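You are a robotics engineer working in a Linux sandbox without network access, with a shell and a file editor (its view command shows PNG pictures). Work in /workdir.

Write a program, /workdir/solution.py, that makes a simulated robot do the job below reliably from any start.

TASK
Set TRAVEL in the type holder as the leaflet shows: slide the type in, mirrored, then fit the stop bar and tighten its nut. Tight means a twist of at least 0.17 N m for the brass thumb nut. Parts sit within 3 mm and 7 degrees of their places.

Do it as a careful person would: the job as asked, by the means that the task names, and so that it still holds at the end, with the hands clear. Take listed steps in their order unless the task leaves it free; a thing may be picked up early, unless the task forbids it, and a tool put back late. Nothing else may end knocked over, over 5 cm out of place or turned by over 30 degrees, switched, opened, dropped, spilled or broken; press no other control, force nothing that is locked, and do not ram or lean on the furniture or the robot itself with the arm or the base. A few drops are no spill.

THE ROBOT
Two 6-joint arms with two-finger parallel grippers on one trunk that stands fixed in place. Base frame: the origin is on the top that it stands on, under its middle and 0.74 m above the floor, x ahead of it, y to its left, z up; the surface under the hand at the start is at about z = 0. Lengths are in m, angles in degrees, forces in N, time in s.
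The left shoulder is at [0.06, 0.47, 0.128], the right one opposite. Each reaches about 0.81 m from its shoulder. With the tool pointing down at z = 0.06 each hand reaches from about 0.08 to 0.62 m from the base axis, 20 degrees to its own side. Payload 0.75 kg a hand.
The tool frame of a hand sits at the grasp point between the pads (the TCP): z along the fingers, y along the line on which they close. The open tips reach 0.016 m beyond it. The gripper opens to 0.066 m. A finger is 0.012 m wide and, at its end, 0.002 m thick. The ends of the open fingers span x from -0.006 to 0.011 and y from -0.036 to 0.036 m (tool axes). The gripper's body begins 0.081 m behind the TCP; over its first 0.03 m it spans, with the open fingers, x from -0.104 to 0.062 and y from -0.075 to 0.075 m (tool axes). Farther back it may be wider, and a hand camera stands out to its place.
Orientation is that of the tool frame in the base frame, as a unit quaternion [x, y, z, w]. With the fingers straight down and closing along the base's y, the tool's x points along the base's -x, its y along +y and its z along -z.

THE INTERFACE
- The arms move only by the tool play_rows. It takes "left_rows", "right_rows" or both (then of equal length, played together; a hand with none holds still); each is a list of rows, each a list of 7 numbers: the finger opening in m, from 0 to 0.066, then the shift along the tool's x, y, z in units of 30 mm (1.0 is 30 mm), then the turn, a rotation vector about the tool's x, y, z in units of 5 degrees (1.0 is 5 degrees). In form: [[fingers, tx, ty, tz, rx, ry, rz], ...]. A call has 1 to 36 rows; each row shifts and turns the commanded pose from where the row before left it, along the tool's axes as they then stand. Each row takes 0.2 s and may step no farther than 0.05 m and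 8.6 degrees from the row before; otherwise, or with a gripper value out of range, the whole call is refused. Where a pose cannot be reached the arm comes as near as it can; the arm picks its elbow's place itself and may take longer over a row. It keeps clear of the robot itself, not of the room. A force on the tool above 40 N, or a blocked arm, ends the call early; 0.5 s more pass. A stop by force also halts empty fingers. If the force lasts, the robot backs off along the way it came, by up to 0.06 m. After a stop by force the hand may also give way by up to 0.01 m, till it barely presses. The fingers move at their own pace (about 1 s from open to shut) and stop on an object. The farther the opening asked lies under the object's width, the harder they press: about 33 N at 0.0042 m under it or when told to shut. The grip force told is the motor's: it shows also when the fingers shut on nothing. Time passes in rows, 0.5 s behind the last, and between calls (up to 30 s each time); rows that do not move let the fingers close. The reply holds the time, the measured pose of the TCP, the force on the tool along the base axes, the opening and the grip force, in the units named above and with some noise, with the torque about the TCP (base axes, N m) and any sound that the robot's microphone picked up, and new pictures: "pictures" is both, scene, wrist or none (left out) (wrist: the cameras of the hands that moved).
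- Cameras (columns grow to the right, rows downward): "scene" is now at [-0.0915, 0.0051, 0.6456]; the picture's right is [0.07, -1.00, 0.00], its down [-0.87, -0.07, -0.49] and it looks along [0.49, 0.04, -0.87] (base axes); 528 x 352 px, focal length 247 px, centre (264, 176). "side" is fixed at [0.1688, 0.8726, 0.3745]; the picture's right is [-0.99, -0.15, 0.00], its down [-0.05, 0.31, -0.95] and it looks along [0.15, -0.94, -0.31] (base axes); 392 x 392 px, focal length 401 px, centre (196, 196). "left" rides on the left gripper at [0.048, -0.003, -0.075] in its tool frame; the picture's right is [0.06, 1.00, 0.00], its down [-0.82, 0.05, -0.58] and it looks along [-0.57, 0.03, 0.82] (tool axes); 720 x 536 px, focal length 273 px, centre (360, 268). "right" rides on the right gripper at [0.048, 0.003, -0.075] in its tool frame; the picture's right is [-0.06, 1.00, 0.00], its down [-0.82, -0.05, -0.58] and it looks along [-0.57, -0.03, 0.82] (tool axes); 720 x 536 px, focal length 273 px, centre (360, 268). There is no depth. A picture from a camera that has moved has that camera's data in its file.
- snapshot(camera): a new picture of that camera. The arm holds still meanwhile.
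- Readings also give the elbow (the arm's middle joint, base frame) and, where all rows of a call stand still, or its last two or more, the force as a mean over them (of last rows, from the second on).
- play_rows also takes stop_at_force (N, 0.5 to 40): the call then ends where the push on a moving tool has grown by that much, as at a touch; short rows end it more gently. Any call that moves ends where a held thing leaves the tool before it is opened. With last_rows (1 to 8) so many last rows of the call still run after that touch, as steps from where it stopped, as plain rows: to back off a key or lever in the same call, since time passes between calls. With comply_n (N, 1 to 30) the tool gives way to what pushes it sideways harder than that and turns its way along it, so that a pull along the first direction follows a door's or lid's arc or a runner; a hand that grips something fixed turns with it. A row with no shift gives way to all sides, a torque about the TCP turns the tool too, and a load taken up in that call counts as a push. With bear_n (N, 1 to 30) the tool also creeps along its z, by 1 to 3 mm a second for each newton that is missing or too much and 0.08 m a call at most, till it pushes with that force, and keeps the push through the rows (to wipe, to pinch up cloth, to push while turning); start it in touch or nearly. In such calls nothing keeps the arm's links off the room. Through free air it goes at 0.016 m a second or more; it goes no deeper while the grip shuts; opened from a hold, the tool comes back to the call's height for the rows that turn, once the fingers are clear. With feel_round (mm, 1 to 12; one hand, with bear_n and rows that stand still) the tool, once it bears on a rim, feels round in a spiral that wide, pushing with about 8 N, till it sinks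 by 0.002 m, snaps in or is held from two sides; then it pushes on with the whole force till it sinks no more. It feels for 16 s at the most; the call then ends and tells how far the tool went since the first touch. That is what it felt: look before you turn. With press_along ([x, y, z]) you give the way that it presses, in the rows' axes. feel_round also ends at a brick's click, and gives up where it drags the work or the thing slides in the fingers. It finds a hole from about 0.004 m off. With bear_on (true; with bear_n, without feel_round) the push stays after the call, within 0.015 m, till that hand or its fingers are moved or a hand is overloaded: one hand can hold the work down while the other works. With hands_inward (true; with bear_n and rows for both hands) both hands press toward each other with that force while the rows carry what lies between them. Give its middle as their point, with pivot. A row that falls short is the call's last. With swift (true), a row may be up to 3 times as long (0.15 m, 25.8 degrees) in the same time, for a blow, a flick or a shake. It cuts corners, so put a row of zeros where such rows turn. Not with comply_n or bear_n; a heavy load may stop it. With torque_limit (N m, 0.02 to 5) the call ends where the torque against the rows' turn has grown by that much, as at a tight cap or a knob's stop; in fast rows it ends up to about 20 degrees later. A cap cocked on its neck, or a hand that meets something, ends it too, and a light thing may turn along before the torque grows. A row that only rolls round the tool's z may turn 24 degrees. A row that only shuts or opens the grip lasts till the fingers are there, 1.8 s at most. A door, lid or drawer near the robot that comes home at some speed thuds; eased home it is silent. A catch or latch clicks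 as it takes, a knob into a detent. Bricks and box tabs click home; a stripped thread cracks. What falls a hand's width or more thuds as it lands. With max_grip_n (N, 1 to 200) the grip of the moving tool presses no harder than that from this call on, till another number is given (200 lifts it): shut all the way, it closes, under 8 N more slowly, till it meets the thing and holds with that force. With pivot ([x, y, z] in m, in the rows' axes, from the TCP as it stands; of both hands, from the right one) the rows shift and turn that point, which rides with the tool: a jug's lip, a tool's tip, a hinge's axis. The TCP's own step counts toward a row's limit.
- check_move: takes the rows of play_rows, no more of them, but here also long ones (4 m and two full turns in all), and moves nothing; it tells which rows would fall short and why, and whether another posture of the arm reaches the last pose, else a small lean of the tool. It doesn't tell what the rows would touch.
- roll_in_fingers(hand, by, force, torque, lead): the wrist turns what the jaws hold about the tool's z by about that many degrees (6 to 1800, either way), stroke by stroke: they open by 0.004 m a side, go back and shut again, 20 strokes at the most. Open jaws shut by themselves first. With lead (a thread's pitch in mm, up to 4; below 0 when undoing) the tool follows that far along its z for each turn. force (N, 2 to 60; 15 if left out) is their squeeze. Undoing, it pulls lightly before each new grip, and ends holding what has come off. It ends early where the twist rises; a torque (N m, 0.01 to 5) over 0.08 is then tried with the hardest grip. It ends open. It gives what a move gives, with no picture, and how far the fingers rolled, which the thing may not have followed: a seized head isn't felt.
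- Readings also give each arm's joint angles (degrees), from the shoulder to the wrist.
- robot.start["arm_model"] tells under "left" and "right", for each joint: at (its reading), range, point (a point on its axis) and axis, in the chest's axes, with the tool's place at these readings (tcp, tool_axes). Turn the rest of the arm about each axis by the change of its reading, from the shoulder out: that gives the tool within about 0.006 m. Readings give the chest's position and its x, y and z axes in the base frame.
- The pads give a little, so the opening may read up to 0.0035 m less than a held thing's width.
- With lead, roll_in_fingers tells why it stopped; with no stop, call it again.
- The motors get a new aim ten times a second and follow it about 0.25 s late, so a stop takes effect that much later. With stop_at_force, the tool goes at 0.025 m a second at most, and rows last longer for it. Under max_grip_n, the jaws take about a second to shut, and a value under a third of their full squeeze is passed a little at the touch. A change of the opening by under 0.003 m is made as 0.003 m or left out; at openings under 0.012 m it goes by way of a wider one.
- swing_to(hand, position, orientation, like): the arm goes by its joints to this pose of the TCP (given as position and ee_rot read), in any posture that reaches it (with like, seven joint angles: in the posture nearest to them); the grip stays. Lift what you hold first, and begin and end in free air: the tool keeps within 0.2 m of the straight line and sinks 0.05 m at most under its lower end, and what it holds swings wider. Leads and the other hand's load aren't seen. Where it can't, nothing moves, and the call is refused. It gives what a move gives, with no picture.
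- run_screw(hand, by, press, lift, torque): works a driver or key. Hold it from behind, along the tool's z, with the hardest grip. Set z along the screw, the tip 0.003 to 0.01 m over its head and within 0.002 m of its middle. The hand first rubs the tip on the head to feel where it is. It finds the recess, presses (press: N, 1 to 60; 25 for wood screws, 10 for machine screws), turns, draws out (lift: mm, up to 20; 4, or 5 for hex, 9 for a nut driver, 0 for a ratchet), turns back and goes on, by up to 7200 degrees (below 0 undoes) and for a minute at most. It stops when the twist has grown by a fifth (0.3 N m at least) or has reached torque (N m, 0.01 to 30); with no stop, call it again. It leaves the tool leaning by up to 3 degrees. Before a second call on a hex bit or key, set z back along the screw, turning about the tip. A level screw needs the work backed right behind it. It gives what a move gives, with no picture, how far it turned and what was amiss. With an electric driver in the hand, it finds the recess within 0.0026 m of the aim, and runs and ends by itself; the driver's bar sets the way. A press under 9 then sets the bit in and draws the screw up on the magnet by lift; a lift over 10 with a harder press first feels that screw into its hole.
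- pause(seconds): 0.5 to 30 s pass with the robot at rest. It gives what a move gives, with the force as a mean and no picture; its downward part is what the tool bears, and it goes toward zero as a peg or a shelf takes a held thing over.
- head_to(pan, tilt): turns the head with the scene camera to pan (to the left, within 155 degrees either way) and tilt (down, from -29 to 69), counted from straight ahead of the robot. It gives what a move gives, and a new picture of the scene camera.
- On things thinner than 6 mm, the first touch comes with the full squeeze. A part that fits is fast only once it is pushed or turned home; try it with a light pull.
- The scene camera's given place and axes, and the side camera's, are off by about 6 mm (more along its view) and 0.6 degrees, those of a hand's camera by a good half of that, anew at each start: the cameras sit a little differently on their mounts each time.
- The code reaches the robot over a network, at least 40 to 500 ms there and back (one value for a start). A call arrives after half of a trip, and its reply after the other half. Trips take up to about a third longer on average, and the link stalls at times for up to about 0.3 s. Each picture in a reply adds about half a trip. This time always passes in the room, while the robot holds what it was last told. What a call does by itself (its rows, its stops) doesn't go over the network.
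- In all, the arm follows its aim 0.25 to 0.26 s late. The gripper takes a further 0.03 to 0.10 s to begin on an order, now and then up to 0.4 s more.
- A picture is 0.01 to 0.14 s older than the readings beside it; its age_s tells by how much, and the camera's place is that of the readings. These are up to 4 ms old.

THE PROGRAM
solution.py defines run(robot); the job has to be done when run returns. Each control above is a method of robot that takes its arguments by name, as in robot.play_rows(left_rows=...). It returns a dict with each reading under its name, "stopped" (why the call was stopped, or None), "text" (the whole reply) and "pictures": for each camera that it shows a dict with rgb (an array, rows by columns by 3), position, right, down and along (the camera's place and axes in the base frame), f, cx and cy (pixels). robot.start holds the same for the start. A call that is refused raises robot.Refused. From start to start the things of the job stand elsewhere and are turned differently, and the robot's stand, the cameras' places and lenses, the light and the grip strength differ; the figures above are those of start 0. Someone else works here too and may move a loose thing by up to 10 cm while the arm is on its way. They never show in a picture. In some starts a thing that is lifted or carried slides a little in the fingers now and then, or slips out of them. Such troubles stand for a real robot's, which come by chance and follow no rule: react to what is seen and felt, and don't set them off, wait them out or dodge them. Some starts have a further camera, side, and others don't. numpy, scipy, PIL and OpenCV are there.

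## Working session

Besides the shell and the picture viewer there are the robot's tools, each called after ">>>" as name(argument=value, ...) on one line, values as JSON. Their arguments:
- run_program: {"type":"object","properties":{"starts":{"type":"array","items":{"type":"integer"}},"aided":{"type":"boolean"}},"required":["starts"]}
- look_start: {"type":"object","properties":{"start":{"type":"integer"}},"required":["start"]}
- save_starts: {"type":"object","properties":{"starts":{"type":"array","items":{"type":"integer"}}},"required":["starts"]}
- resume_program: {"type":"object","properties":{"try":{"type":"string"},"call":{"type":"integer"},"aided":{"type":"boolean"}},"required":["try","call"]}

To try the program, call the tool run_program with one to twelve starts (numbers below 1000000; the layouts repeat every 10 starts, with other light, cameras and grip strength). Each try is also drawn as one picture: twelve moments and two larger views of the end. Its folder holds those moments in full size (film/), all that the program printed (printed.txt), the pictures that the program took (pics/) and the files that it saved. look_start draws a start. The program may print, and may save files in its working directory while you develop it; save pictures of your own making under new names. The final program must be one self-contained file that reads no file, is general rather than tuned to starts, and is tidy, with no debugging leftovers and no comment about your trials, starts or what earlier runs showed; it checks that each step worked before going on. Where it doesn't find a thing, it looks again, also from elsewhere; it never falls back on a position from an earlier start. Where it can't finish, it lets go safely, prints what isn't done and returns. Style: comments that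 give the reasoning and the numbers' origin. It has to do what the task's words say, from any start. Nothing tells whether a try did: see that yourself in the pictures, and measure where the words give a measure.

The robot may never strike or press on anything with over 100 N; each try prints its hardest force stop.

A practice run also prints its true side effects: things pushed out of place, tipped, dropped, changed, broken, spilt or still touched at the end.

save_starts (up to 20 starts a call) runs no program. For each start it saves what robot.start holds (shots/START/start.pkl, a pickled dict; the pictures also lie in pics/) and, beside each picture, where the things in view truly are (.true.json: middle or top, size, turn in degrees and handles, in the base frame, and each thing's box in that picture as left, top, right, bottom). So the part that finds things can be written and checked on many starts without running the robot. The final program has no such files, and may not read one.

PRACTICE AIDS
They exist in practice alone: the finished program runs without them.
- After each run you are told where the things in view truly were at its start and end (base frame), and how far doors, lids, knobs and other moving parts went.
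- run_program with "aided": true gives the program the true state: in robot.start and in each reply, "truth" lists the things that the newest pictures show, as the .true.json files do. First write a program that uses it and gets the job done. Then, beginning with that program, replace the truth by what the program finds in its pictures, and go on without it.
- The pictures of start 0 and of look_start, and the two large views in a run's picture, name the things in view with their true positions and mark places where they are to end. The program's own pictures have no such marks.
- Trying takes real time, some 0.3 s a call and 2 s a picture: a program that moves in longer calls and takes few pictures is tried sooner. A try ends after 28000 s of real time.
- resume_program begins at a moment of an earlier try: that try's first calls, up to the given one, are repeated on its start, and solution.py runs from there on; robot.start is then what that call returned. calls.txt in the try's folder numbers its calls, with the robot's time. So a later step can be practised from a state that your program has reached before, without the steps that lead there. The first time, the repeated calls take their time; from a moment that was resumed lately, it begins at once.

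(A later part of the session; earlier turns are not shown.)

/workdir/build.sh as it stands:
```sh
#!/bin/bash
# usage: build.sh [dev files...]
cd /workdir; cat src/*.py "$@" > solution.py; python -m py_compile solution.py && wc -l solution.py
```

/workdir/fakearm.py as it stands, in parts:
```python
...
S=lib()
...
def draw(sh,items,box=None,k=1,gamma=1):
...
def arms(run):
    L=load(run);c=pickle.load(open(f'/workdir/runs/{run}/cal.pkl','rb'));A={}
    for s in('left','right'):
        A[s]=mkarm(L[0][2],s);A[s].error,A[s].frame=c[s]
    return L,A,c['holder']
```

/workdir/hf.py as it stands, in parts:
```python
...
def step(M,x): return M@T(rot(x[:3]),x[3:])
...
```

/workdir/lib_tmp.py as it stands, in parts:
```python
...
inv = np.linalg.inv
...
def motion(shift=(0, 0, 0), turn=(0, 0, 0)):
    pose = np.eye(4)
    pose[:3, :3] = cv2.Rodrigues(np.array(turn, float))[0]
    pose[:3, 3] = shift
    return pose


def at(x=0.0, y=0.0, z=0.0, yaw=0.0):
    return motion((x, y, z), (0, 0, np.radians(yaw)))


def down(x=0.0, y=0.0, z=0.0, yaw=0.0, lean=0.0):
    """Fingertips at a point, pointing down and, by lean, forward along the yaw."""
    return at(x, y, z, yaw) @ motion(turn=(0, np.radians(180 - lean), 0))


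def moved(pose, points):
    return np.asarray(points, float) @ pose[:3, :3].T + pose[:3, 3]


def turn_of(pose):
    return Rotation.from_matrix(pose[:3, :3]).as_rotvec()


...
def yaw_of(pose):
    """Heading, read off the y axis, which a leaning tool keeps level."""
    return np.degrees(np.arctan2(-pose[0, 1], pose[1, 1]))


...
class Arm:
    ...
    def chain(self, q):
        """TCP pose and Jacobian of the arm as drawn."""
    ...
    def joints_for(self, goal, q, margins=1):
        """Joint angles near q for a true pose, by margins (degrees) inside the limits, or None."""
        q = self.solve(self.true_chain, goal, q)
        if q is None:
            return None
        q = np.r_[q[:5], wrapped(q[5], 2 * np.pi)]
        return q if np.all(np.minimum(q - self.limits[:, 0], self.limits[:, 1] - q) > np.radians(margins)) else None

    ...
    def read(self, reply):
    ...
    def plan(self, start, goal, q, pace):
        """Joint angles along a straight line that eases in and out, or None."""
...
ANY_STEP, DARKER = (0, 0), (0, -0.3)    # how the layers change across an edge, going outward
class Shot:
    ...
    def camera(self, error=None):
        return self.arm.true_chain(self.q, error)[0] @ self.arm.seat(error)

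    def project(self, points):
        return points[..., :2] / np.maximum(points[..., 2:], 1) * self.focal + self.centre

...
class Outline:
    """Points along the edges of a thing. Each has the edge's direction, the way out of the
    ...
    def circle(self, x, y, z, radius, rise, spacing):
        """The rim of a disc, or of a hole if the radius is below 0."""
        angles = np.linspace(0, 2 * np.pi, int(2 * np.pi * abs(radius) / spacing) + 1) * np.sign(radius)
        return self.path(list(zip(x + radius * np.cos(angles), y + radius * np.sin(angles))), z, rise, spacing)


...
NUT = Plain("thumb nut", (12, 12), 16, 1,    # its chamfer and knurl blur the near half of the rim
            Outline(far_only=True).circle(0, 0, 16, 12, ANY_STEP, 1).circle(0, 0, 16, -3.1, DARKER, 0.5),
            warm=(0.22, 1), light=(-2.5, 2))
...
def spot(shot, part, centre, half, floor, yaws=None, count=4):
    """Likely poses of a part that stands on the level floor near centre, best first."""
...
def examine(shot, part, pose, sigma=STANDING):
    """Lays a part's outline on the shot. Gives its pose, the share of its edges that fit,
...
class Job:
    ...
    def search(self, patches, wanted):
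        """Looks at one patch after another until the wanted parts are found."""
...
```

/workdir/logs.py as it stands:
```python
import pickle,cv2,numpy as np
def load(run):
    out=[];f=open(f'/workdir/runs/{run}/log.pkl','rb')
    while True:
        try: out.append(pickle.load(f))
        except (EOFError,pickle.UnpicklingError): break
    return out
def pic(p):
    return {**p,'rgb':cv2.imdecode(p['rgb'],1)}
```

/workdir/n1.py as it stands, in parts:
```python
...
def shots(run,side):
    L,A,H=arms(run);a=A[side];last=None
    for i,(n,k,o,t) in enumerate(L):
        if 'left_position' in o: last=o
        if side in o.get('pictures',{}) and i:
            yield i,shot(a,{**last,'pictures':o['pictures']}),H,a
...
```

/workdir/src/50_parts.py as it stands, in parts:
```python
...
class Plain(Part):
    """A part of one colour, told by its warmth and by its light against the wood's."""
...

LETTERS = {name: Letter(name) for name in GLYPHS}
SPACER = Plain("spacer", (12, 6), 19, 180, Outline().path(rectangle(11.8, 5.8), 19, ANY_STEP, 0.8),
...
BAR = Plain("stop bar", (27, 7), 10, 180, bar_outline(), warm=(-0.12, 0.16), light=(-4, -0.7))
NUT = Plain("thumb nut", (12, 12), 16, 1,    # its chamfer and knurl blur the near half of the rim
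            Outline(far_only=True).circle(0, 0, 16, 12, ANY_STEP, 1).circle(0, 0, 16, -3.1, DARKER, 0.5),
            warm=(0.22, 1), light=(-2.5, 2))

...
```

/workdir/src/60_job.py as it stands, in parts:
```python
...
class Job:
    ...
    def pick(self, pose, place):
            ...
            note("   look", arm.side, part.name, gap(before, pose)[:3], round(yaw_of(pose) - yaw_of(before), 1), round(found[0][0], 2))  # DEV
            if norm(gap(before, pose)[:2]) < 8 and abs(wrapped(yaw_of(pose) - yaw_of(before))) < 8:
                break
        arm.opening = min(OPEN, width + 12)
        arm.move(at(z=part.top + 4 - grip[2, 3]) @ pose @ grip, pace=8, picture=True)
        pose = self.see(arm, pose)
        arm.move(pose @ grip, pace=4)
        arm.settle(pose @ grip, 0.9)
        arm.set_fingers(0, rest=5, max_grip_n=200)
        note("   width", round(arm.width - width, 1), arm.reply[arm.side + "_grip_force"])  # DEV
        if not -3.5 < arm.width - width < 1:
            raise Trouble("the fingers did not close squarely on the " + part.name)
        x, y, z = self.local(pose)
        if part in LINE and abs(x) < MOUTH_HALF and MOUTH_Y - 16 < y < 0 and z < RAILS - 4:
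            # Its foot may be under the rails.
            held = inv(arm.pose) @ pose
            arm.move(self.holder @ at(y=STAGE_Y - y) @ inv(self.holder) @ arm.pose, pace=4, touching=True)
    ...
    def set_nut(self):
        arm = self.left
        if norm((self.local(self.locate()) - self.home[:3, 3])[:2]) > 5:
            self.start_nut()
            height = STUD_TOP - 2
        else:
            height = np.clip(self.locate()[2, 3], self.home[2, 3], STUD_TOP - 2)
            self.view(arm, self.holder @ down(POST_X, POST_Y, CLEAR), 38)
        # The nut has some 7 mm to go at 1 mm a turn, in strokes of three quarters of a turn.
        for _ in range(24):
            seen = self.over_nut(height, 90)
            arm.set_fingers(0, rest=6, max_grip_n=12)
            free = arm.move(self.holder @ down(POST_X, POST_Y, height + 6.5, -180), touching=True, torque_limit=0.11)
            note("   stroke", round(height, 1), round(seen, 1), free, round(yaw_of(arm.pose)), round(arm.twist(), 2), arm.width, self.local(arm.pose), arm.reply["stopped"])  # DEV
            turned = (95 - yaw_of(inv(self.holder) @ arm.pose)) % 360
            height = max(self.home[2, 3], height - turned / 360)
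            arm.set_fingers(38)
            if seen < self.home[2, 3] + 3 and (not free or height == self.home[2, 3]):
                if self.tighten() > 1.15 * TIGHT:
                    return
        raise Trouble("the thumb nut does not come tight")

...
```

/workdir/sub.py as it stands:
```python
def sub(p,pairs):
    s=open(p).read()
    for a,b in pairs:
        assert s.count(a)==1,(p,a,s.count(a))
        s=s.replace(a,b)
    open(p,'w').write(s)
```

View /workdir/runs/020_start9/film.png

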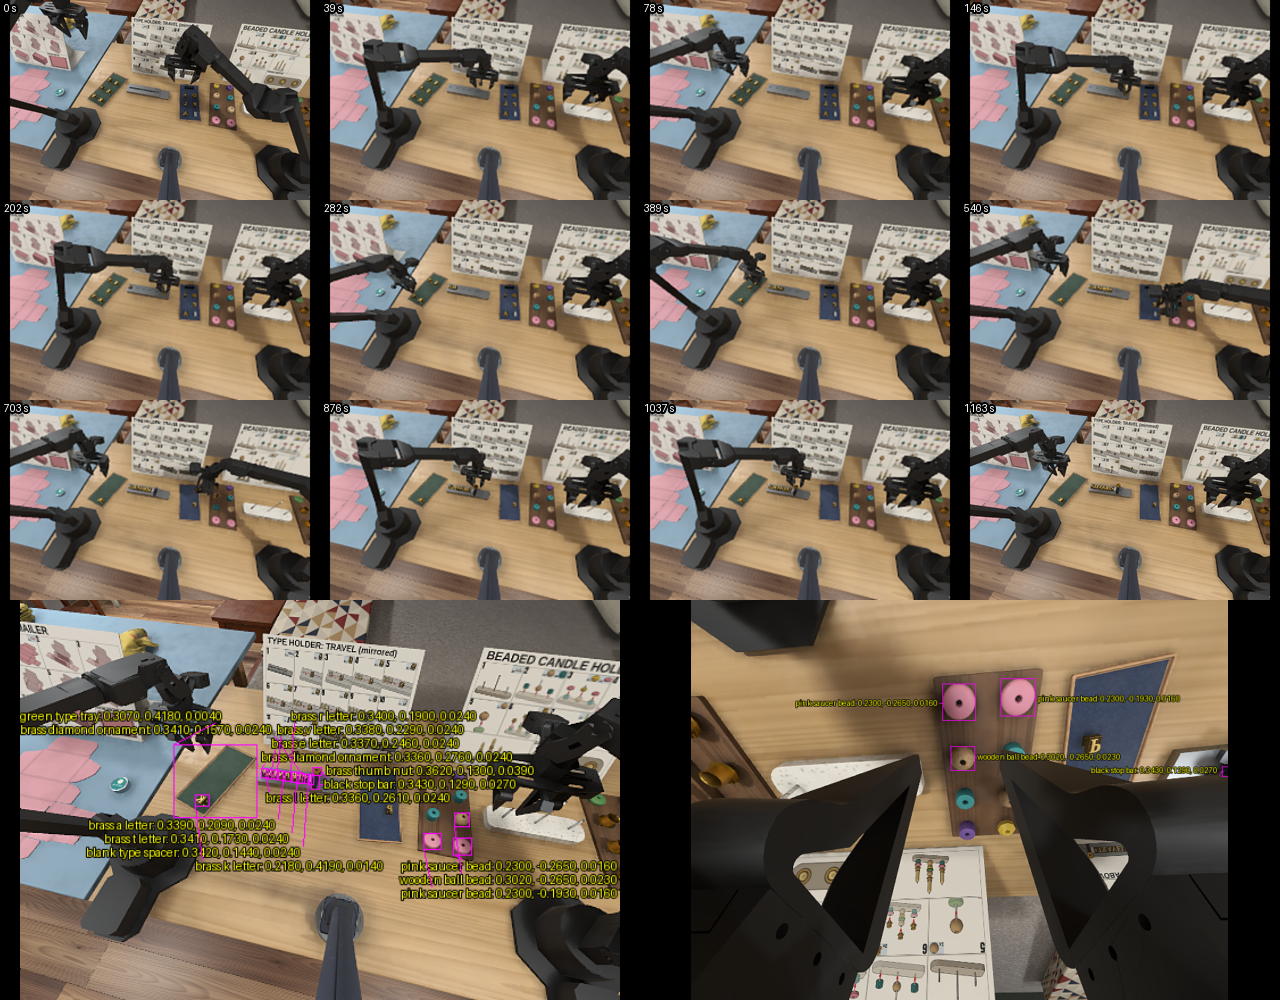

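```bash
cd /workdir && cat > n9.py <<'EOF'
from n1 import *
import re,pickle,os
items=[]
for run in ('019_start0','019_start2','018_start3','020_start1','020_start4','020_start5','020_start6','020_start9'):
    txt=open(f'runs/{run}/printed.txt').read()
    want={int(m.group(1)) for m in re.finditer(r'^ *(\d+) +(?:track thumb nut)',txt,re.M)}
    for i,sh,H,a in shots(run,'left'):
        if i in want and sh.width<27: items.append((run,i,sh,a.pose))
nom=np.linalg.inv(S.down(0,0,8,0)@S.motion((3,0,0)))
def variant(fing,far,sig,r=12,z=16,show=False):
    S.NUT.outline=S.Outline(on_fingers=fing,far_only=far).circle(0,0,z,r,S.ANY_STEP,1).circle(0,0,16,-3.1,S.DARKER,.5);R=[]
    for run,i,sh,P in items:
        g=P@nom;best=S.examine(sh,S.NUT,g,sig)
        for q in S.spot(sh,S.NUT,g[:2,3],6,g[2,3],np.array([S.yaw_of(g)]),2):
            o=S.examine(sh,S.NUT,q,sig)
            if o[1]>best[1]: best=o
        q,share,_=S.examine(sh,S.NUT,best[0],sig)
        d=np.linalg.inv(g)@q;R.append([*d[:3,3],*np.degrees(S.turn_of(d))[:2],share])
        if show: print(run,i,np.array(R[-1]))
    R=np.array(R);print(fing,far,r,z,np.degrees(sig[3:5]),'mean',R.mean(0),'sd',R.std(0))
if __name__=='__main__':
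    T=np.r_[3,3,3,np.radians([1,1,5])]
    variant(False,True,S.HANGING,show=True);variant(True,True,S.HANGING,show=True);variant(False,False,S.HANGING);variant(True,False,S.HANGING)
    variant(False,True,T);variant(True,True,T,show=True);variant(True,False,T)
    ims=[]
    for run,i,sh,P in items[::3][:6]:
        c=sh.project(S.moved(np.linalg.inv(sh.camera())@P@nom,[0,0,12]))
        ims.append(draw(sh,[],(c[0]-56,c[1]-56,c[0]+56,c[1]+56),5,.7)[:550,:550])
    cv2.imwrite('v/a.png',np.vstack([np.hstack(ims[:3]),np.hstack(ims[3:6])]))
EOF
python n9.py
```

```text
019_start0 396 [-1.11  0.15  1.38  0.86  1.08  0.96]
019_start0 397 [-2.48 -0.34  2.85 -0.5   3.12  0.98]
019_start2 385 [-4.    0.03  5.43  0.08  3.86  0.91]
019_start2 386 [-3.77 -0.08  5.12 -0.34  3.71  0.98]
018_start3 31 [-1.15  0.08  0.43  0.8   2.75  0.91]
018_start3 32 [-0.74 -0.06 -0.12  0.26  2.45  0.94]
020_start1 394 [-3.08  0.37  3.88  1.88  3.5   0.9 ]
020_start1 395 [-3.15  0.25  3.77  1.48  4.05  0.94]
020_start1 402 [-2.05  0.    2.3  -0.09  5.26  0.94]
020_start1 403 [-1.64 -0.17  1.68 -0.78  5.07  0.97]
020_start4 393 [-4.24 -0.47  4.44 -0.75  4.36  0.97]
020_start4 394 [-1.47  0.72  1.02  2.7   0.91  1.  ]
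020_start5 377 [-2.59  0.35  2.4   1.36  2.5   0.92]
020_start5 378 [-1.86  0.04  1.44  0.2   1.95  0.97]
020_start6 362 [-2.75  0.61 -0.58  2.37  3.3   0.95]
020_start6 363 [-2.36  0.87 -1.06  3.25  2.96  0.92]
020_start9 419 [-1.58  0.53  1.12  2.19  0.97  0.95]
020_start9 420 [-2.09  0.21  1.65  1.03  1.82  1.  ]
False True 12 16 [3. 6.] mean [-2.34  0.17  2.07  0.89  2.98  0.95] sd [0.99 0.35 1.84 1.2  1.27 0.03]
019_start0 396 [ 0.61  0.29 -0.53  1.06 -1.14  0.93]
019_start0 397 [ 0.55  0.19 -0.53  0.75 -0.83  0.95]
019_start2 385 [-0.92  0.29  1.89  0.83  0.15  0.93]
019_start2 386 [-0.94  0.13  1.91  0.23  0.24  0.96]
018_start3 31 [ 2.19  0.29 -3.32  1.15 -1.13  0.94]
018_start3 32 [ 2.12  0.25 -3.29  1.   -0.96  0.95]
020_start1 394 [-0.26  0.13  0.69  0.65  0.08  0.9 ]
020_start1 395 [-0.4   0.15  0.61  0.71  0.8   0.96]
020_start1 402 [-0.04 -0.09 -0.02 -0.61  2.94  0.95]
020_start1 403 [-0.11 -0.13 -0.07 -0.79  3.29  0.93]
020_start4 393 [-0.95  0.08  0.49  0.28 -0.01  0.94]
020_start4 394 [-0.69  0.62  0.11  2.2  -0.15  0.95]
020_start5 377 [ 0.19  0.35 -0.59  1.09 -1.12  0.95]
020_start5 378 [ 0.11  0.15 -0.66  0.36 -0.61  0.96]
020_start6 362 [-0.17  0.59 -3.53  1.97  0.31  0.91]
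020_start6 363 [-0.11  0.8  -3.56  2.75  0.26  0.94]
020_start9 419 [-0.43  0.46 -0.18  1.67 -0.54  0.95]
020_start9 420 [-0.43  0.29 -0.2   1.01 -0.41  0.99]
True True 12 16 [3. 6.] mean [ 0.02  0.27 -0.6   0.91  0.07  0.94] sd [0.87 0.23 1.67 0.86 1.21 0.02]
False False 12 16 [3. 6.] mean [-1.4   0.08  0.87  0.29  2.35  0.89] sd [1.27 0.37 1.84 1.37 1.54 0.06]
True False 12 16 [3. 6.] mean [ 0.16  0.16 -0.85  0.37  0.27  0.9 ] sd [0.87 0.25 1.61 0.95 1.15 0.03]
False True 12 16 [1. 1.] mean [-0.89  0.11  0.52  0.41  0.9   0.96] sd [0.81 0.2  1.69 0.61 1.04 0.03]
019_start0 396 [ 0.37  0.11 -0.36  0.39 -0.56  0.93]
019_start0 397 [ 0.28  0.05 -0.28  0.22 -0.34  0.94]
019_start2 385 [-0.89  0.08  1.91  0.08  0.01  0.93]
019_start2 386 [-0.8   0.13  1.76  0.23  0.03  0.96]
018_start3 31 [ 1.87  0.09 -3.07  0.39 -0.45  0.93]
018_start3 32 [ 1.84  0.09 -3.06  0.4  -0.36  0.95]
020_start1 394 [-0.16  0.02  0.57  0.23 -0.05  0.93]
020_start1 395 [-0.17  0.05  0.4   0.29  0.34  0.96]
020_start1 402 [ 0.79  0.03 -0.75 -0.2   1.35  0.95]
020_start1 403 [ 0.91  0.   -1.   -0.32  1.45  0.93]
020_start4 393 [-0.96  0.04  0.49  0.12  0.01  0.94]
020_start4 394 [-1.4   0.12  0.72  0.42  1.41  0.96]
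020_start5 377 [-0.08  0.2  -0.4   0.47 -0.45  0.95]
020_start5 378 [-0.44  0.17 -0.2   0.56  0.54  0.98]
020_start6 362 [-0.22  0.35 -3.46  1.01  0.34  0.91]
020_start6 363 [-0.21  0.66 -3.51  2.22  0.54  0.93]
020_start9 419 [-0.58  0.25 -0.07  0.82 -0.21  0.96]
020_start9 420 [-0.49  0.15 -0.17  0.47 -0.23  0.99]
True True 12 16 [1. 1.] mean [-0.02  0.14 -0.58  0.43  0.19  0.95] sd [0.87 0.15 1.62 0.53 0.63 0.02]
True False 12 16 [1. 1.] mean [ 0.09  0.11 -0.8   0.2   0.45  0.9 ] sd [0.86 0.15 1.62 0.56 1.03 0.03]
```

View /workdir/v/a.png

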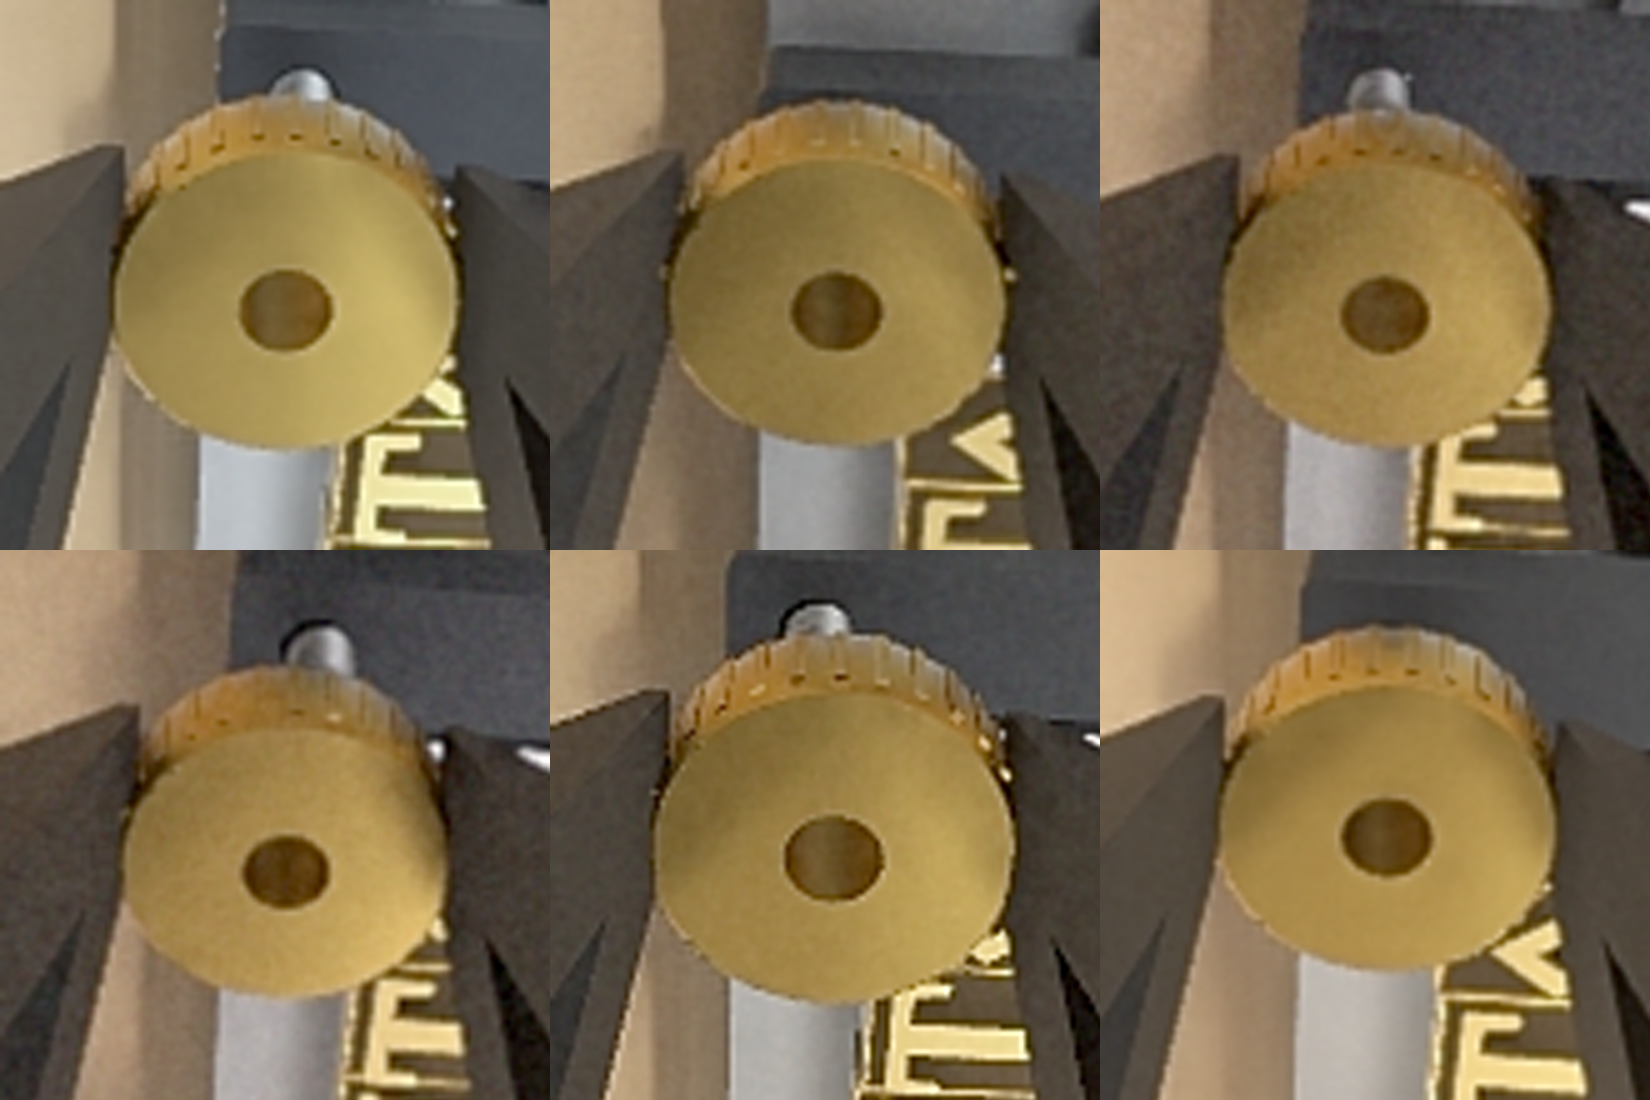

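```bash
cd /workdir && python - <<'EOF'
from sub import sub
sub('src/50_parts.py',[('''Outline(far_only=True).circle(0, 0, 16, 12, ANY_STEP, 1).circle(0, 0, 16, -3.1, DARKER, 0.5),
            warm=(0.22, 1), light=(-2.5, 2))''','''nut_outline(), warm=(0.22, 1), light=(-2.5, 2))'''),
('''NUT = Plain("thumb nut", (12, 12), 16, 1,    # its chamfer and knurl blur the near half of the rim
            ''','''NUT = Plain("thumb nut", (12, 12), 16, 1, '''),
('''LETTERS = {name''','''def nut_outline():
    """Chamfer and knurl blur the near half of the rim. Its sides, which show well against the
    fingers, tell how far away a held nut is."""
    return Outline(on_fingers=True, far_only=True).circle(0, 0, 16, 12, ANY_STEP, 1).circle(0, 0, 16, -3.1, DARKER, 0.5)


LETTERS = {name''')])
sub('src/60_job.py',[('max_grip_n=12','max_grip_n=20'),('torque_limit=0.11','torque_limit=0.13')])
EOF
cat > n10.py <<'EOF'
from fakearm import *
L,A,H=arms('020_start7');a=A['left']
q0=np.radians([20,-10,100,0,80,20])
for x,y in((197,416),(180,430),(160,440),(140,450),(120,450)):
  for z in(16,62):
    print(x,y,z,*[(l,np.round(np.degrees(q)).astype(int)) if (q:=a.joints_for(S.down(x,y,z,-13,l),q0)) is not None else None for l in(0,-20,20)])
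EOF
python n10.py; grep -h "out of reach\|itself" -l runs/*/printed.txt | head
```

```text
197 416 16 (0, array([ 21, -26, 156,   1,  50,  10])) (-20, array([ 18,  -8, 144,   3,  64,   6])) (20, array([ 29, -47, 168,  -8,  40,  23]))
197 416 62 (0, array([ 21, -34, 150,   1,  64,  10])) (-20, array([ 18, -16, 140,   3,  75,   6])) (20, array([ 29, -54, 161,  -6,  54,  21]))
180 430 16 (0, array([ 18, -32, 159,   1,  53,   7])) (-20, array([ 16, -12, 148,   2,  64,   4])) (20, array([ 25, -56, 170,  -5,  46,  17]))
180 430 62 (0, array([ 18, -39, 153,   1,  66,   7])) (-20, array([ 16, -20, 144,   2,  76,   4])) (20, array([ 25, -62, 162,  -4,  60,  15]))
160 440 16 (0, array([ 16, -39, 162,   1,  56,   5])) (-20, array([ 15, -17, 152,   1,  64,   3])) (20, array([ 24, -68, 172,  -4,  56,  15]))
160 440 62 (0, array([ 16, -46, 156,   1,  70,   5])) (-20, array([ 15, -25, 147,   1,  77,   3])) (20, array([ 24, -71, 164,  -4,  67,  14]))
140 450 16 (0, array([ 14, -46, 165,   1,  61,   2])) (-20, array([ 13, -21, 156,   1,  65,   2])) (20, array([ 20, -81, 173,  -2,  68,   9]))
140 450 62 (0, array([ 14, -53, 158,   1,  75,   2])) (-20, array([ 13, -30, 151,   1,  79,   2])) (20, array([ 20, -80, 164,  -2,  76,   9]))
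120 450 16 (0, array([ 18, -54, 168,   1,  66,   7])) (-20, array([ 15, -26, 159,   1,  67,   3])) (20, array([153, -83, 173, -12, 104, 140]))
120 450 62 (0, array([ 18, -59, 160,   1,  80,   7])) (-20, array([ 15, -35, 154,   1,  81,   4])) (20, array([153, -81, 165, -13, 112, 138]))
runs/005_start8/printed.txt
runs/006_start28/printed.txt
```

```bash
cd /workdir && for r in 020_start{1,4,5,6,7,9}; do echo $r; grep -h "found\|TROUBLE" runs/$r/printed.txt | cut -c1-130 | tail -n +12; awk '/look (left|right)/' runs/$r/printed.txt | python -c "
import sys,re,numpy as np
for l in sys.stdin:
    v=np.array(re.search(r'\[(.*)\]',l).group(1).split(),float)
    if np.hypot(*v[:2])>4: print('   MOVED',l,end='')"; done; grep -h "found [ET] " runs/020_start{5,6,9}/printed.txt
```

```text
020_start1
 382    TROUBLE the left arm was stopped: stopped in row 5 (left hand): the held thing left the tool; the commanded pose is now th
 387 found thumb nut [319.79  81.6   11.7 ] 0 0.96
020_start4
020_start5
020_start6
 100    TROUBLE the E is not where it should be left [290.88 372.57  28.55] 27.5 time: 236.5
 105 found E [271.58 396.7    4.22] 4 0.97
020_start7
 128    TROUBLE neither hand reaches the V left [328.7  227.    35.05] 65.9 time: 267.2
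 140 found V [195.64 416.99   4.42] -13 1.0
 140    TROUBLE neither hand reaches the V left [229.9  440.26 129.35] 65.9 time: 299.6
 144 found V [195.67 416.9    4.18] -13 1.0
 144    TROUBLE neither hand reaches the V left [229.46 430.9  130.73] 65.9 time: 313.9
 148 found V [195.71 416.82   4.53] -13 0.99
 148    TROUBLE neither hand reaches the V left [229.74 419.65 128.36] 65.9 time: 328.0
 152 found V [195.73 416.85   4.02] -13 1.0
 152    TROUBLE neither hand reaches the V left [232.08 410.59 129.93] 65.9 time: 342.1
 156 found V [195.64 416.46   4.09] -13 1.0
020_start9
 239    TROUBLE the T is not where it was left [366.94 429.89  61.81] 35.1 time: 430.3
 243 found T [316.68 409.57   3.72] -45 0.99
 527    TROUBLE the thumb nut is not where it should be left [357.89 134.59  41.86] 38.1 time: 1102.2
 532 found thumb nut [372.34 134.29  34.43] 0 1.0
  23 found E [295.12 342.89   4.21] -18 0.99
  24 found T [374.48 367.83   4.27] -19 0.99
  22 found T [346.15 434.11   4.19] 11 0.97
  23 found E [289.93 372.92   4.85] 11 1.0
 105 found E [271.58 396.7    4.22] 4 0.97
  22 found E [290.03 402.42   4.23] -17 0.98
  23 found T [368.2  430.31   4.21] -17 0.97
 243 found T [316.68 409.57   3.72] -45 0.99
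```

```bash
cd /workdir && cat > exp/p1.py <<'EOF'
def note(*a): print(*a)
def run(robot):
    job=Job(robot);a=job.left
    for arm,cases in((job.left,[(x,y,yaw,l) for x,y in((197,416),(175,440),(150,450),(130,400),(100,330),(120,560)) for yaw in(-60,0,60,-120) for l in(0,-20)]),
                     (job.left,[(x,y,yaw,0) for x,y in((160,0),(120,20),(80,80),(100,-30)) for yaw in(-45,0,45)]),
                     (job.right,[(x,y,yaw,20) for x,y in((160,-60),(120,-60),(80,-80),(80,-200),(120,-230)) for yaw in(45,90,135)])):
      for x,y,yaw,l in cases:
        g=down(x,y,16,yaw,l);q=arm.joints_for(g,arm.q)
        path=arm.plan(arm.pose,at(z=60)@g,arm.q,60)
        if q is None or path is None: print(arm.side,x,y,yaw,l,'none');continue
        rows=[];last=arm.chain(arm.q)[0]
        for aim in path[::max(1,len(path)//20)]+[path[-1],q]:
            pose=arm.chain(aim)[0];step=inv(last)@pose;last=pose
            rows.append([0.03,*(step[:3,3]/30).tolist(),*(np.degrees(turn_of(step))/5).tolist()])
        r=robot.check_move(**{arm.side+'_rows':rows[-36:]})
        print(arm.side,x,y,yaw,l,np.round(np.degrees(q)).astype(int),r['text'][:150].replace('\n',' '))
EOF
./build.sh exp/p1.py
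```

```text
1322 solution.py
```

>>> run_program(starts=[7], aided=true)

```text
start 7: the program ran to its end; ended at 5 s after 74 calls; force stops 0; side effects: none; picture: runs/021_start7/film.png
truly, at the start (base frame, m): brass diamond ornament middle [0.261, 0.401, 0.014], turned -103.0 degrees; brass l letter middle [0.264, -0.064, 0.014], turned -86.0 degrees; brass e letter middle [0.25, 0.352, 0.014], turned -103.0 degrees; brass v letter middle [0.197, 0.416, 0.014], turned -103.0 degrees; brass a letter middle [0.208, -0.067, 0.014], turned -86.0 degrees; brass r letter middle [0.314, 0.338, 0.014], turned -103.0 degrees; brass t letter middle [0.325, 0.386, 0.014], turned -103.0 degrees; brass diamond ornament middle [0.32, -0.06, 0.014], turned -86.0 degrees; blank type spacer middle [0.211, -0.117, 0.014], turned -86.0 degrees; black stop bar middle [0.383, -0.081, 0.009], turned 4.0 degrees; brass thumb nut middle [0.327, -0.11, 0.012], turned -176.0 degrees; terrazzo candle base middle [0.33, -0.495, 0.064], turned -90.0 degrees; candle holder leaflet middle [0.605, -0.495, 0.133], turned -90.0 degrees; teal drum bead middle [0.374, -0.315, 0.02], turned -90.0 degrees; purple drum bead middle [0.446, -0.315, 0.02], turned -90.0 degrees; wooden ball bead middle [0.302, -0.315, 0.023], turned -90.0 degrees
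truly, at the end (base frame, m): brass diamond ornament middle [0.261, 0.401, 0.014], turned -103.0 degrees; brass l letter middle [0.264, -0.064, 0.014], turned -86.0 degrees; brass e letter middle [0.25, 0.352, 0.014], turned -103.0 degrees; brass v letter middle [0.197, 0.416, 0.014], turned -103.0 degrees; brass a letter middle [0.208, -0.067, 0.014], turned -86.0 degrees; brass r letter middle [0.314, 0.338, 0.014], turned -103.0 degrees; brass t letter middle [0.325, 0.386, 0.014], turned -103.0 degrees; brass diamond ornament middle [0.32, -0.06, 0.014], turned -86.0 degrees; blank type spacer middle [0.211, -0.117, 0.014], turned -86.0 degrees; black stop bar middle [0.383, -0.081, 0.009], turned 4.0 degrees; brass thumb nut middle [0.327, -0.11, 0.012], turned -176.0 degrees; terrazzo candle base middle [0.33, -0.495, 0.064], turned -90.0 degrees; candle holder leaflet middle [0.605, -0.495, 0.133], turned -90.0 degrees; teal drum bead middle [0.374, -0.315, 0.02], turned -90.0 degrees; purple drum bead middle [0.446, -0.315, 0.02], turned -90.0 degrees; wooden ball bead middle [0.302, -0.315, 0.023], turned -90.0 degrees
 (row 6: the arm would meet the robot's body; short by 0.019 m and 1.0 degrees; no clear posture reaches the la
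left 120 560 60 0 [-56 -38 162   0  55   4] left hand would fall short: row 13, 14, 15, 16 (row 13: the arm would meet the robot's body; short by 0.01 m and 2.0 degrees; no clear posture reaches
left 120 560 60 -20 [-58 -16 152   1  64   2] left hand would fall short: row 13, 14, 15, 16 (row 13: the arm would meet the robot's body; short by 0.009 m and 2.0 degrees; no clear posture reache
left 120 560 -120 0 none
left 120 560 -120 -20 [ -47  -69  173   -5   56 -165] left hand would fall short: row 23, 24, 25, 26, 27, 28, 29, 30 (row 23: the arm would meet the robot's body; short by 0.015 m and 5.0 degrees; no clea
left 160 0 -45 0 [78 32 82  0 66 33] every row is in reach
left 160 0 0 0 [78 31 83  0 66 78] every row is in reach
left 160 0 45 0 [ 78  31  83   0  66 123] every row is in reach
left 120 20 -45 0 [82 27 90  0 63 37] every row is in reach
left 120 20 0 0 [82 27 91  0 63 82] every row is in reach
left 120 20 45 0 [ 82  26  91   0  62 127] every row is in reach
left 80 80 -45 0 [ 87  17 107   0  56  42] every row is in reach
left 80 80 0 0 [ 87  16 107   0  56  87] every row is in reach
left 80 80 45 0 [ 87  16 108   0  56 132] every row is in reach
left 100 -30 -45 0 [85 36 75  0 69 40] every row is in reach
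left 100 -30 0 0 [85 35 76  0 69 85] every row is in reach
left 100 -30 45 0 [ 85  35  76   0  69 130] every row is in reach
right 160 -60 45 20 [ 82  13 115 -20  37  51] every row is in reach
right 160 -60 90 20 [ 74  12 117  10  32 -24] every row is in reach
right 160 -60 135 20 [ 67  18 108  25  49 -83] every row is in reach
right 120 -60 45 20 [ 88  13 116 -22  39  59] every row is in reach
right 120 -60 90 20 [ 80  11 119   7  31 -15] every row is in reach
right 120 -60 135 20 [ 73  15 112  25  46 -78] every row is in reach
right 80 -80 45 20 [ 95  10 120 -24  39  67] every row is in reach
right 80 -80 90 20 [ 86   7 125   3  29  -6] every row is in reach
right 80 -80 135 20 [ 78  11 119  25  42 -74] every row is in reach
right 80 -200 45 20 [ 98  -9 145 -28  35  74] every row is in reach
right 80 -200 90 20 [ 84 -13 149   5  25 -10] every row is in reach
right 80 -200 135 20 [ 72  -8 143  29  39 -85] every row is in reach
right 120 -230 45 20 [ 87 -15 150 -25  32  62] every row is in reach
right 120 -230 90 20 [ 70 -17 152  15  27 -32] every row is in reach
right 120 -230 135 20 [ 60 -10 145  29  43 -96] every row is in reach
```

```bash
cd /workdir && cut -c1-170 runs/021_start7/printed.txt
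```

```text
left 197 416 -60 0 [ 22 -27 156   0  50 -38] left hand would fall short: row 16 (row 16: the arm would meet the robot's body; short by 0.037 m and 0.0 degrees; no clear p
left 197 416 -60 -20 [ 34 -10 146 -10  62 -20] every row is in reach
left 197 416 0 0 [ 21 -27 156   0  50  21] every row is in reach
left 197 416 0 -20 [ 14  -9 145   5  64  11] every row is in reach
left 197 416 60 0 [ 20 -27 157   0  51  80] left hand would fall short: row 14, 15, 16 (row 14: the arm would meet the robot's body; short by 0.003 m and 1.0 degrees; no 
left 197 416 60 -20 [ -4 -18 153  20  58  43] left hand would fall short: row 15, 16 (row 15: the arm would meet the robot's body; short by 0.003 m and 1.0 degrees; no cl
left 197 416 -120 0 [ 23 -27 157   0  51 -97] left hand would fall short: row 27, 28, 29 (row 27: the arm would meet the robot's body; short by 0.003 m and 1.0 degrees; n
left 197 416 -120 -20 [ 51 -22 157 -23  55 -54] left hand would fall short: row 28, 29, 30 (row 28: the arm would meet the robot's body; short by 0.004 m and 1.0 degrees;
left 175 440 -60 0 [ 16 -34 161   0  54 -44] left hand would fall short: row 13, 14, 15, 16 (row 13: the arm would meet the robot's body; short by 0.005 m and 1.0 degrees
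left 175 440 -60 -20 [ 32 -16 152 -10  63 -22] left hand would fall short: row 13, 14, 15, 16 (row 13: the arm would meet the robot's body; short by 0.008 m and 2.0 degre
left 175 440 0 0 [ 14 -34 161   0  54  14] left hand would fall short: row 7 (row 7: the arm would meet the robot's body; short by 0.053 m and 0.0 degrees; no clear postu
left 175 440 0 -20 [  9 -14 150   3  64   7] every row is in reach
left 175 440 60 0 [ 13 -35 161   0  54  73] left hand would fall short: row 13, 14, 15, 16 (row 13: the arm would meet the robot's body; short by 0.009 m and 2.0 degrees;
left 175 440 60 -20 [-13 -22 156  17  60  36] left hand would fall short: row 13, 14, 15, 16 (row 13: the arm would meet the robot's body; short by 0.011 m and 2.0 degree
left 175 440 -120 0 [  16  -35  161    0   54 -104] left hand would fall short: row 25, 26, 27, 28, 29 (row 25: the arm would meet the robot's body; short by 0.007 m and 
left 175 440 -120 -20 [ 51 -31 162 -22  58 -55] left hand would fall short: row 25, 26, 27, 28, 29, 30 (row 25: the arm would meet the robot's body; short by 0.005 m and 
left 150 450 -60 0 [ 14 -43 164   0  59 -46] left hand would fall short: row 13, 14, 15, 16 (row 13: the arm would meet the robot's body; short by 0.01 m and 2.0 degrees;
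left 150 450 -60 -20 [ 34 -22 157 -10  64 -20] left hand would fall short: row 13, 14, 15, 16 (row 13: the arm would meet the robot's body; short by 0.008 m and 2.0 degre
left 150 450 0 0 [ 12 -43 164   0  59  12] left hand would fall short: row 6, 7, 8 (row 6: the arm would meet the robot's body; short by 0.014 m and 0.0 degrees; no clear
left 150 450 0 -20 [  7 -19 155   3  65   5] left hand would fall short: row 6, 7, 8 (row 6: the arm would meet the robot's body; short by 0.016 m and 1.0 degrees; no cle
left 150 450 60 0 [ 11 -44 165   0  59  71] left hand would fall short: row 13, 14, 15, 16 (row 13: the arm would meet the robot's body; short by 0.011 m and 2.0 degrees;
left 150 450 60 -20 [-20 -27 160  14  63  32] left hand would fall short: row 12, 13, 14, 15, 16 (row 12: the arm would meet the robot's body; short by 0.004 m and 1.0 de
left 150 450 -120 0 [  14  -44  165    0   59 -106] left hand would fall short: row 24, 25, 26, 27, 28, 29 (row 24: the arm would meet the robot's body; short by 0.007 m 
left 150 450 -120 -20 [ 59 -38 165 -20  64 -50] left hand would fall short: row 24, 25, 26, 27, 28, 29, 30 (row 24: the arm would meet the robot's body; short by 0.007 m 
left 130 400 -60 0 [ 45 -41 163   0  57 -15] left hand would fall short: row 13, 14, 15, 16 (row 13: the arm would meet the robot's body; short by 0.007 m and 1.0 degrees
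left 130 400 -60 -20 [ 51 -18 153  -3  64  -7] left hand would fall short: row 13, 14, 15, 16 (row 13: the arm would meet the robot's body; short by 0.009 m and 2.0 degre
left 130 400 0 0 [ 44 -41 164   0  57  44] left hand would fall short: row 6, 7, 8 (row 6: the arm would meet the robot's body; short by 0.014 m and 0.0 degrees; no clear
left 130 400 0 -20 [ 25 -21 156   9  64  20] left hand would fall short: row 6, 7, 8 (row 6: the arm would meet the robot's body; short by 0.014 m and 1.0 degrees; no cle
left 130 400 60 0 [ 43 -42 164   0  58 103] left hand would fall short: row 13, 14, 15, 16 (row 13: the arm would meet the robot's body; short by 0.012 m and 2.0 degrees;
left 130 400 60 -20 [  2 -35 164  20  62  51] left hand would fall short: row 12, 13, 14, 15, 16 (row 12: the arm would meet the robot's body; short by 0.005 m and 1.0 de
left 130 400 -120 0 [ 47 -41 164   0  58 -73] left hand would fall short: row 24, 25, 26, 27, 28, 29 (row 24: the arm would meet the robot's body; short by 0.006 m and 2.
left 130 400 -120 -20 [ 77 -26 159 -15  62 -34] left hand would fall short: row 25, 26, 27, 28, 29, 30 (row 25: the arm would meet the robot's body; short by 0.008 m and 
left 100 330 -60 0 [ 74 -27 156   0  51  14] every row is in reach
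left 100 330 -60 -20 [ 69  -9 145   3  64   7] every row is in reach
left 100 330 0 0 [ 73 -27 157   0  51  73] left hand would fall short: row 8 (row 8: the arm would meet the robot's body; short by 0.047 m and 0.0 degrees; no clear postu
left 100 330 0 -20 [ 50 -16 152  18  59  39] left hand would fall short: row 8 (row 8: the arm would meet the robot's body; short by 0.046 m and 0.0 degrees; no clear pos
left 100 330 60 0 [ 73 -28 157   0  51 133] left hand would fall short: row 16 (row 16: the arm would meet the robot's body; short by 0.042 m and 0.0 degrees; no clear po
left 100 330 60 -20 [ 43 -35 164  26  49  86] left hand would fall short: row 16 (row 16: the arm would meet the robot's body; short by 0.055 m and 0.0 degrees; no clear 
left 100 330 -120 0 [ 75 -27 157   0  51 -45] left hand would fall short: row 29 (row 29: the arm would meet the robot's body; short by 0.036 m and 0.0 degrees; no clear 
left 100 330 -120 -20 [ 89 -11 148 -11  62 -24] every row is in reach
left 120 560 -60 0 [ -55  -39  163    0   56 -115] left hand would fall short: row 12, 13, 14, 15, 16 (row 12: the arm would meet the robot's body; short by 0.005 m and 1
left 120 560 -60 -20 [-13 -37 165 -22  60 -61] left hand would fall short: row 12, 13, 14, 15, 16 (row 12: the arm would meet the robot's body; short by 0.007 m and 1.0 d
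left 120 560 0 0 [-55 -38 162   0  56 -55] left hand would fall short: row 6, 7, 8 (row 6: the arm would meet the robot's body; short by 0.017 m and 0.0 degrees; no clear
left 120 560 0 -20 [-33 -20 155 -12  62 -26] left hand would fall short: row 6, 7, 8 (row 6: the arm would meet the robot's body; short by 0.019 m and 1.0 degrees; no cle
left 120 560 60 0 [-56 -38 162   0  55   4] left hand would fall short: row 13, 14, 15, 16 (row 13: the arm would meet the robot's body; short by 0.01 m and 2.0 degrees; 
left 120 560 60 -20 [-58 -16 152   1  64   2] left hand would fall short: row 13, 14, 15, 16 (row 13: the arm would meet the robot's body; short by 0.009 m and 2.0 degree
left 120 560 -120 0 none
left 120 560 -120 -20 [ -47  -69  173   -5   56 -165] left hand would fall short: row 23, 24, 25, 26, 27, 28, 29, 30 (row 23: the arm would meet the robot's body; short b
left 160 0 -45 0 [78 32 82  0 66 33] every row is in reach
left 160 0 0 0 [78 31 83  0 66 78] every row is in reach
left 160 0 45 0 [ 78  31  83   0  66 123] every row is in reach
left 120 20 -45 0 [82 27 90  0 63 37] every row is in reach
left 120 20 0 0 [82 27 91  0 63 82] every row is in reach
left 120 20 45 0 [ 82  26  91   0  62 127] every row is in reach
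left 80 80 -45 0 [ 87  17 107   0  56  42] every row is in reach
left 80 80 0 0 [ 87  16 107   0  56  87] every row is in reach
left 80 80 45 0 [ 87  16 108   0  56 132] every row is in reach
left 100 -30 -45 0 [85 36 75  0 69 40] every row is in reach
left 100 -30 0 0 [85 35 76  0 69 85] every row is in reach
left 100 -30 45 0 [ 85  35  76   0  69 130] every row is in reach
right 160 -60 45 20 [ 82  13 115 -20  37  51] every row is in reach
right 160 -60 90 20 [ 74  12 117  10  32 -24] every row is in reach
right 160 -60 135 20 [ 67  18 108  25  49 -83] every row is in reach
right 120 -60 45 20 [ 88  13 116 -22  39  59] every row is in reach
right 120 -60 90 20 [ 80  11 119   7  31 -15] every row is in reach
right 120 -60 135 20 [ 73  15 112  25  46 -78] every row is in reach
right 80 -80 45 20 [ 95  10 120 -24  39  67] every row is in reach
right 80 -80 90 20 [ 86   7 125   3  29  -6] every row is in reach
right 80 -80 135 20 [ 78  11 119  25  42 -74] every row is in reach
right 80 -200 45 20 [ 98  -9 145 -28  35  74] every row is in reach
right 80 -200 90 20 [ 84 -13 149   5  25 -10] every row is in reach
right 80 -200 135 20 [ 72  -8 143  29  39 -85] every row is in reach
right 120 -230 45 20 [ 87 -15 150 -25  32  62] every row is in reach
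right 120 -230 90 20 [ 70 -17 152  15  27 -32] every row is in reach
right 120 -230 135 20 [ 60 -10 145  29  43 -96] every row is in reach
```

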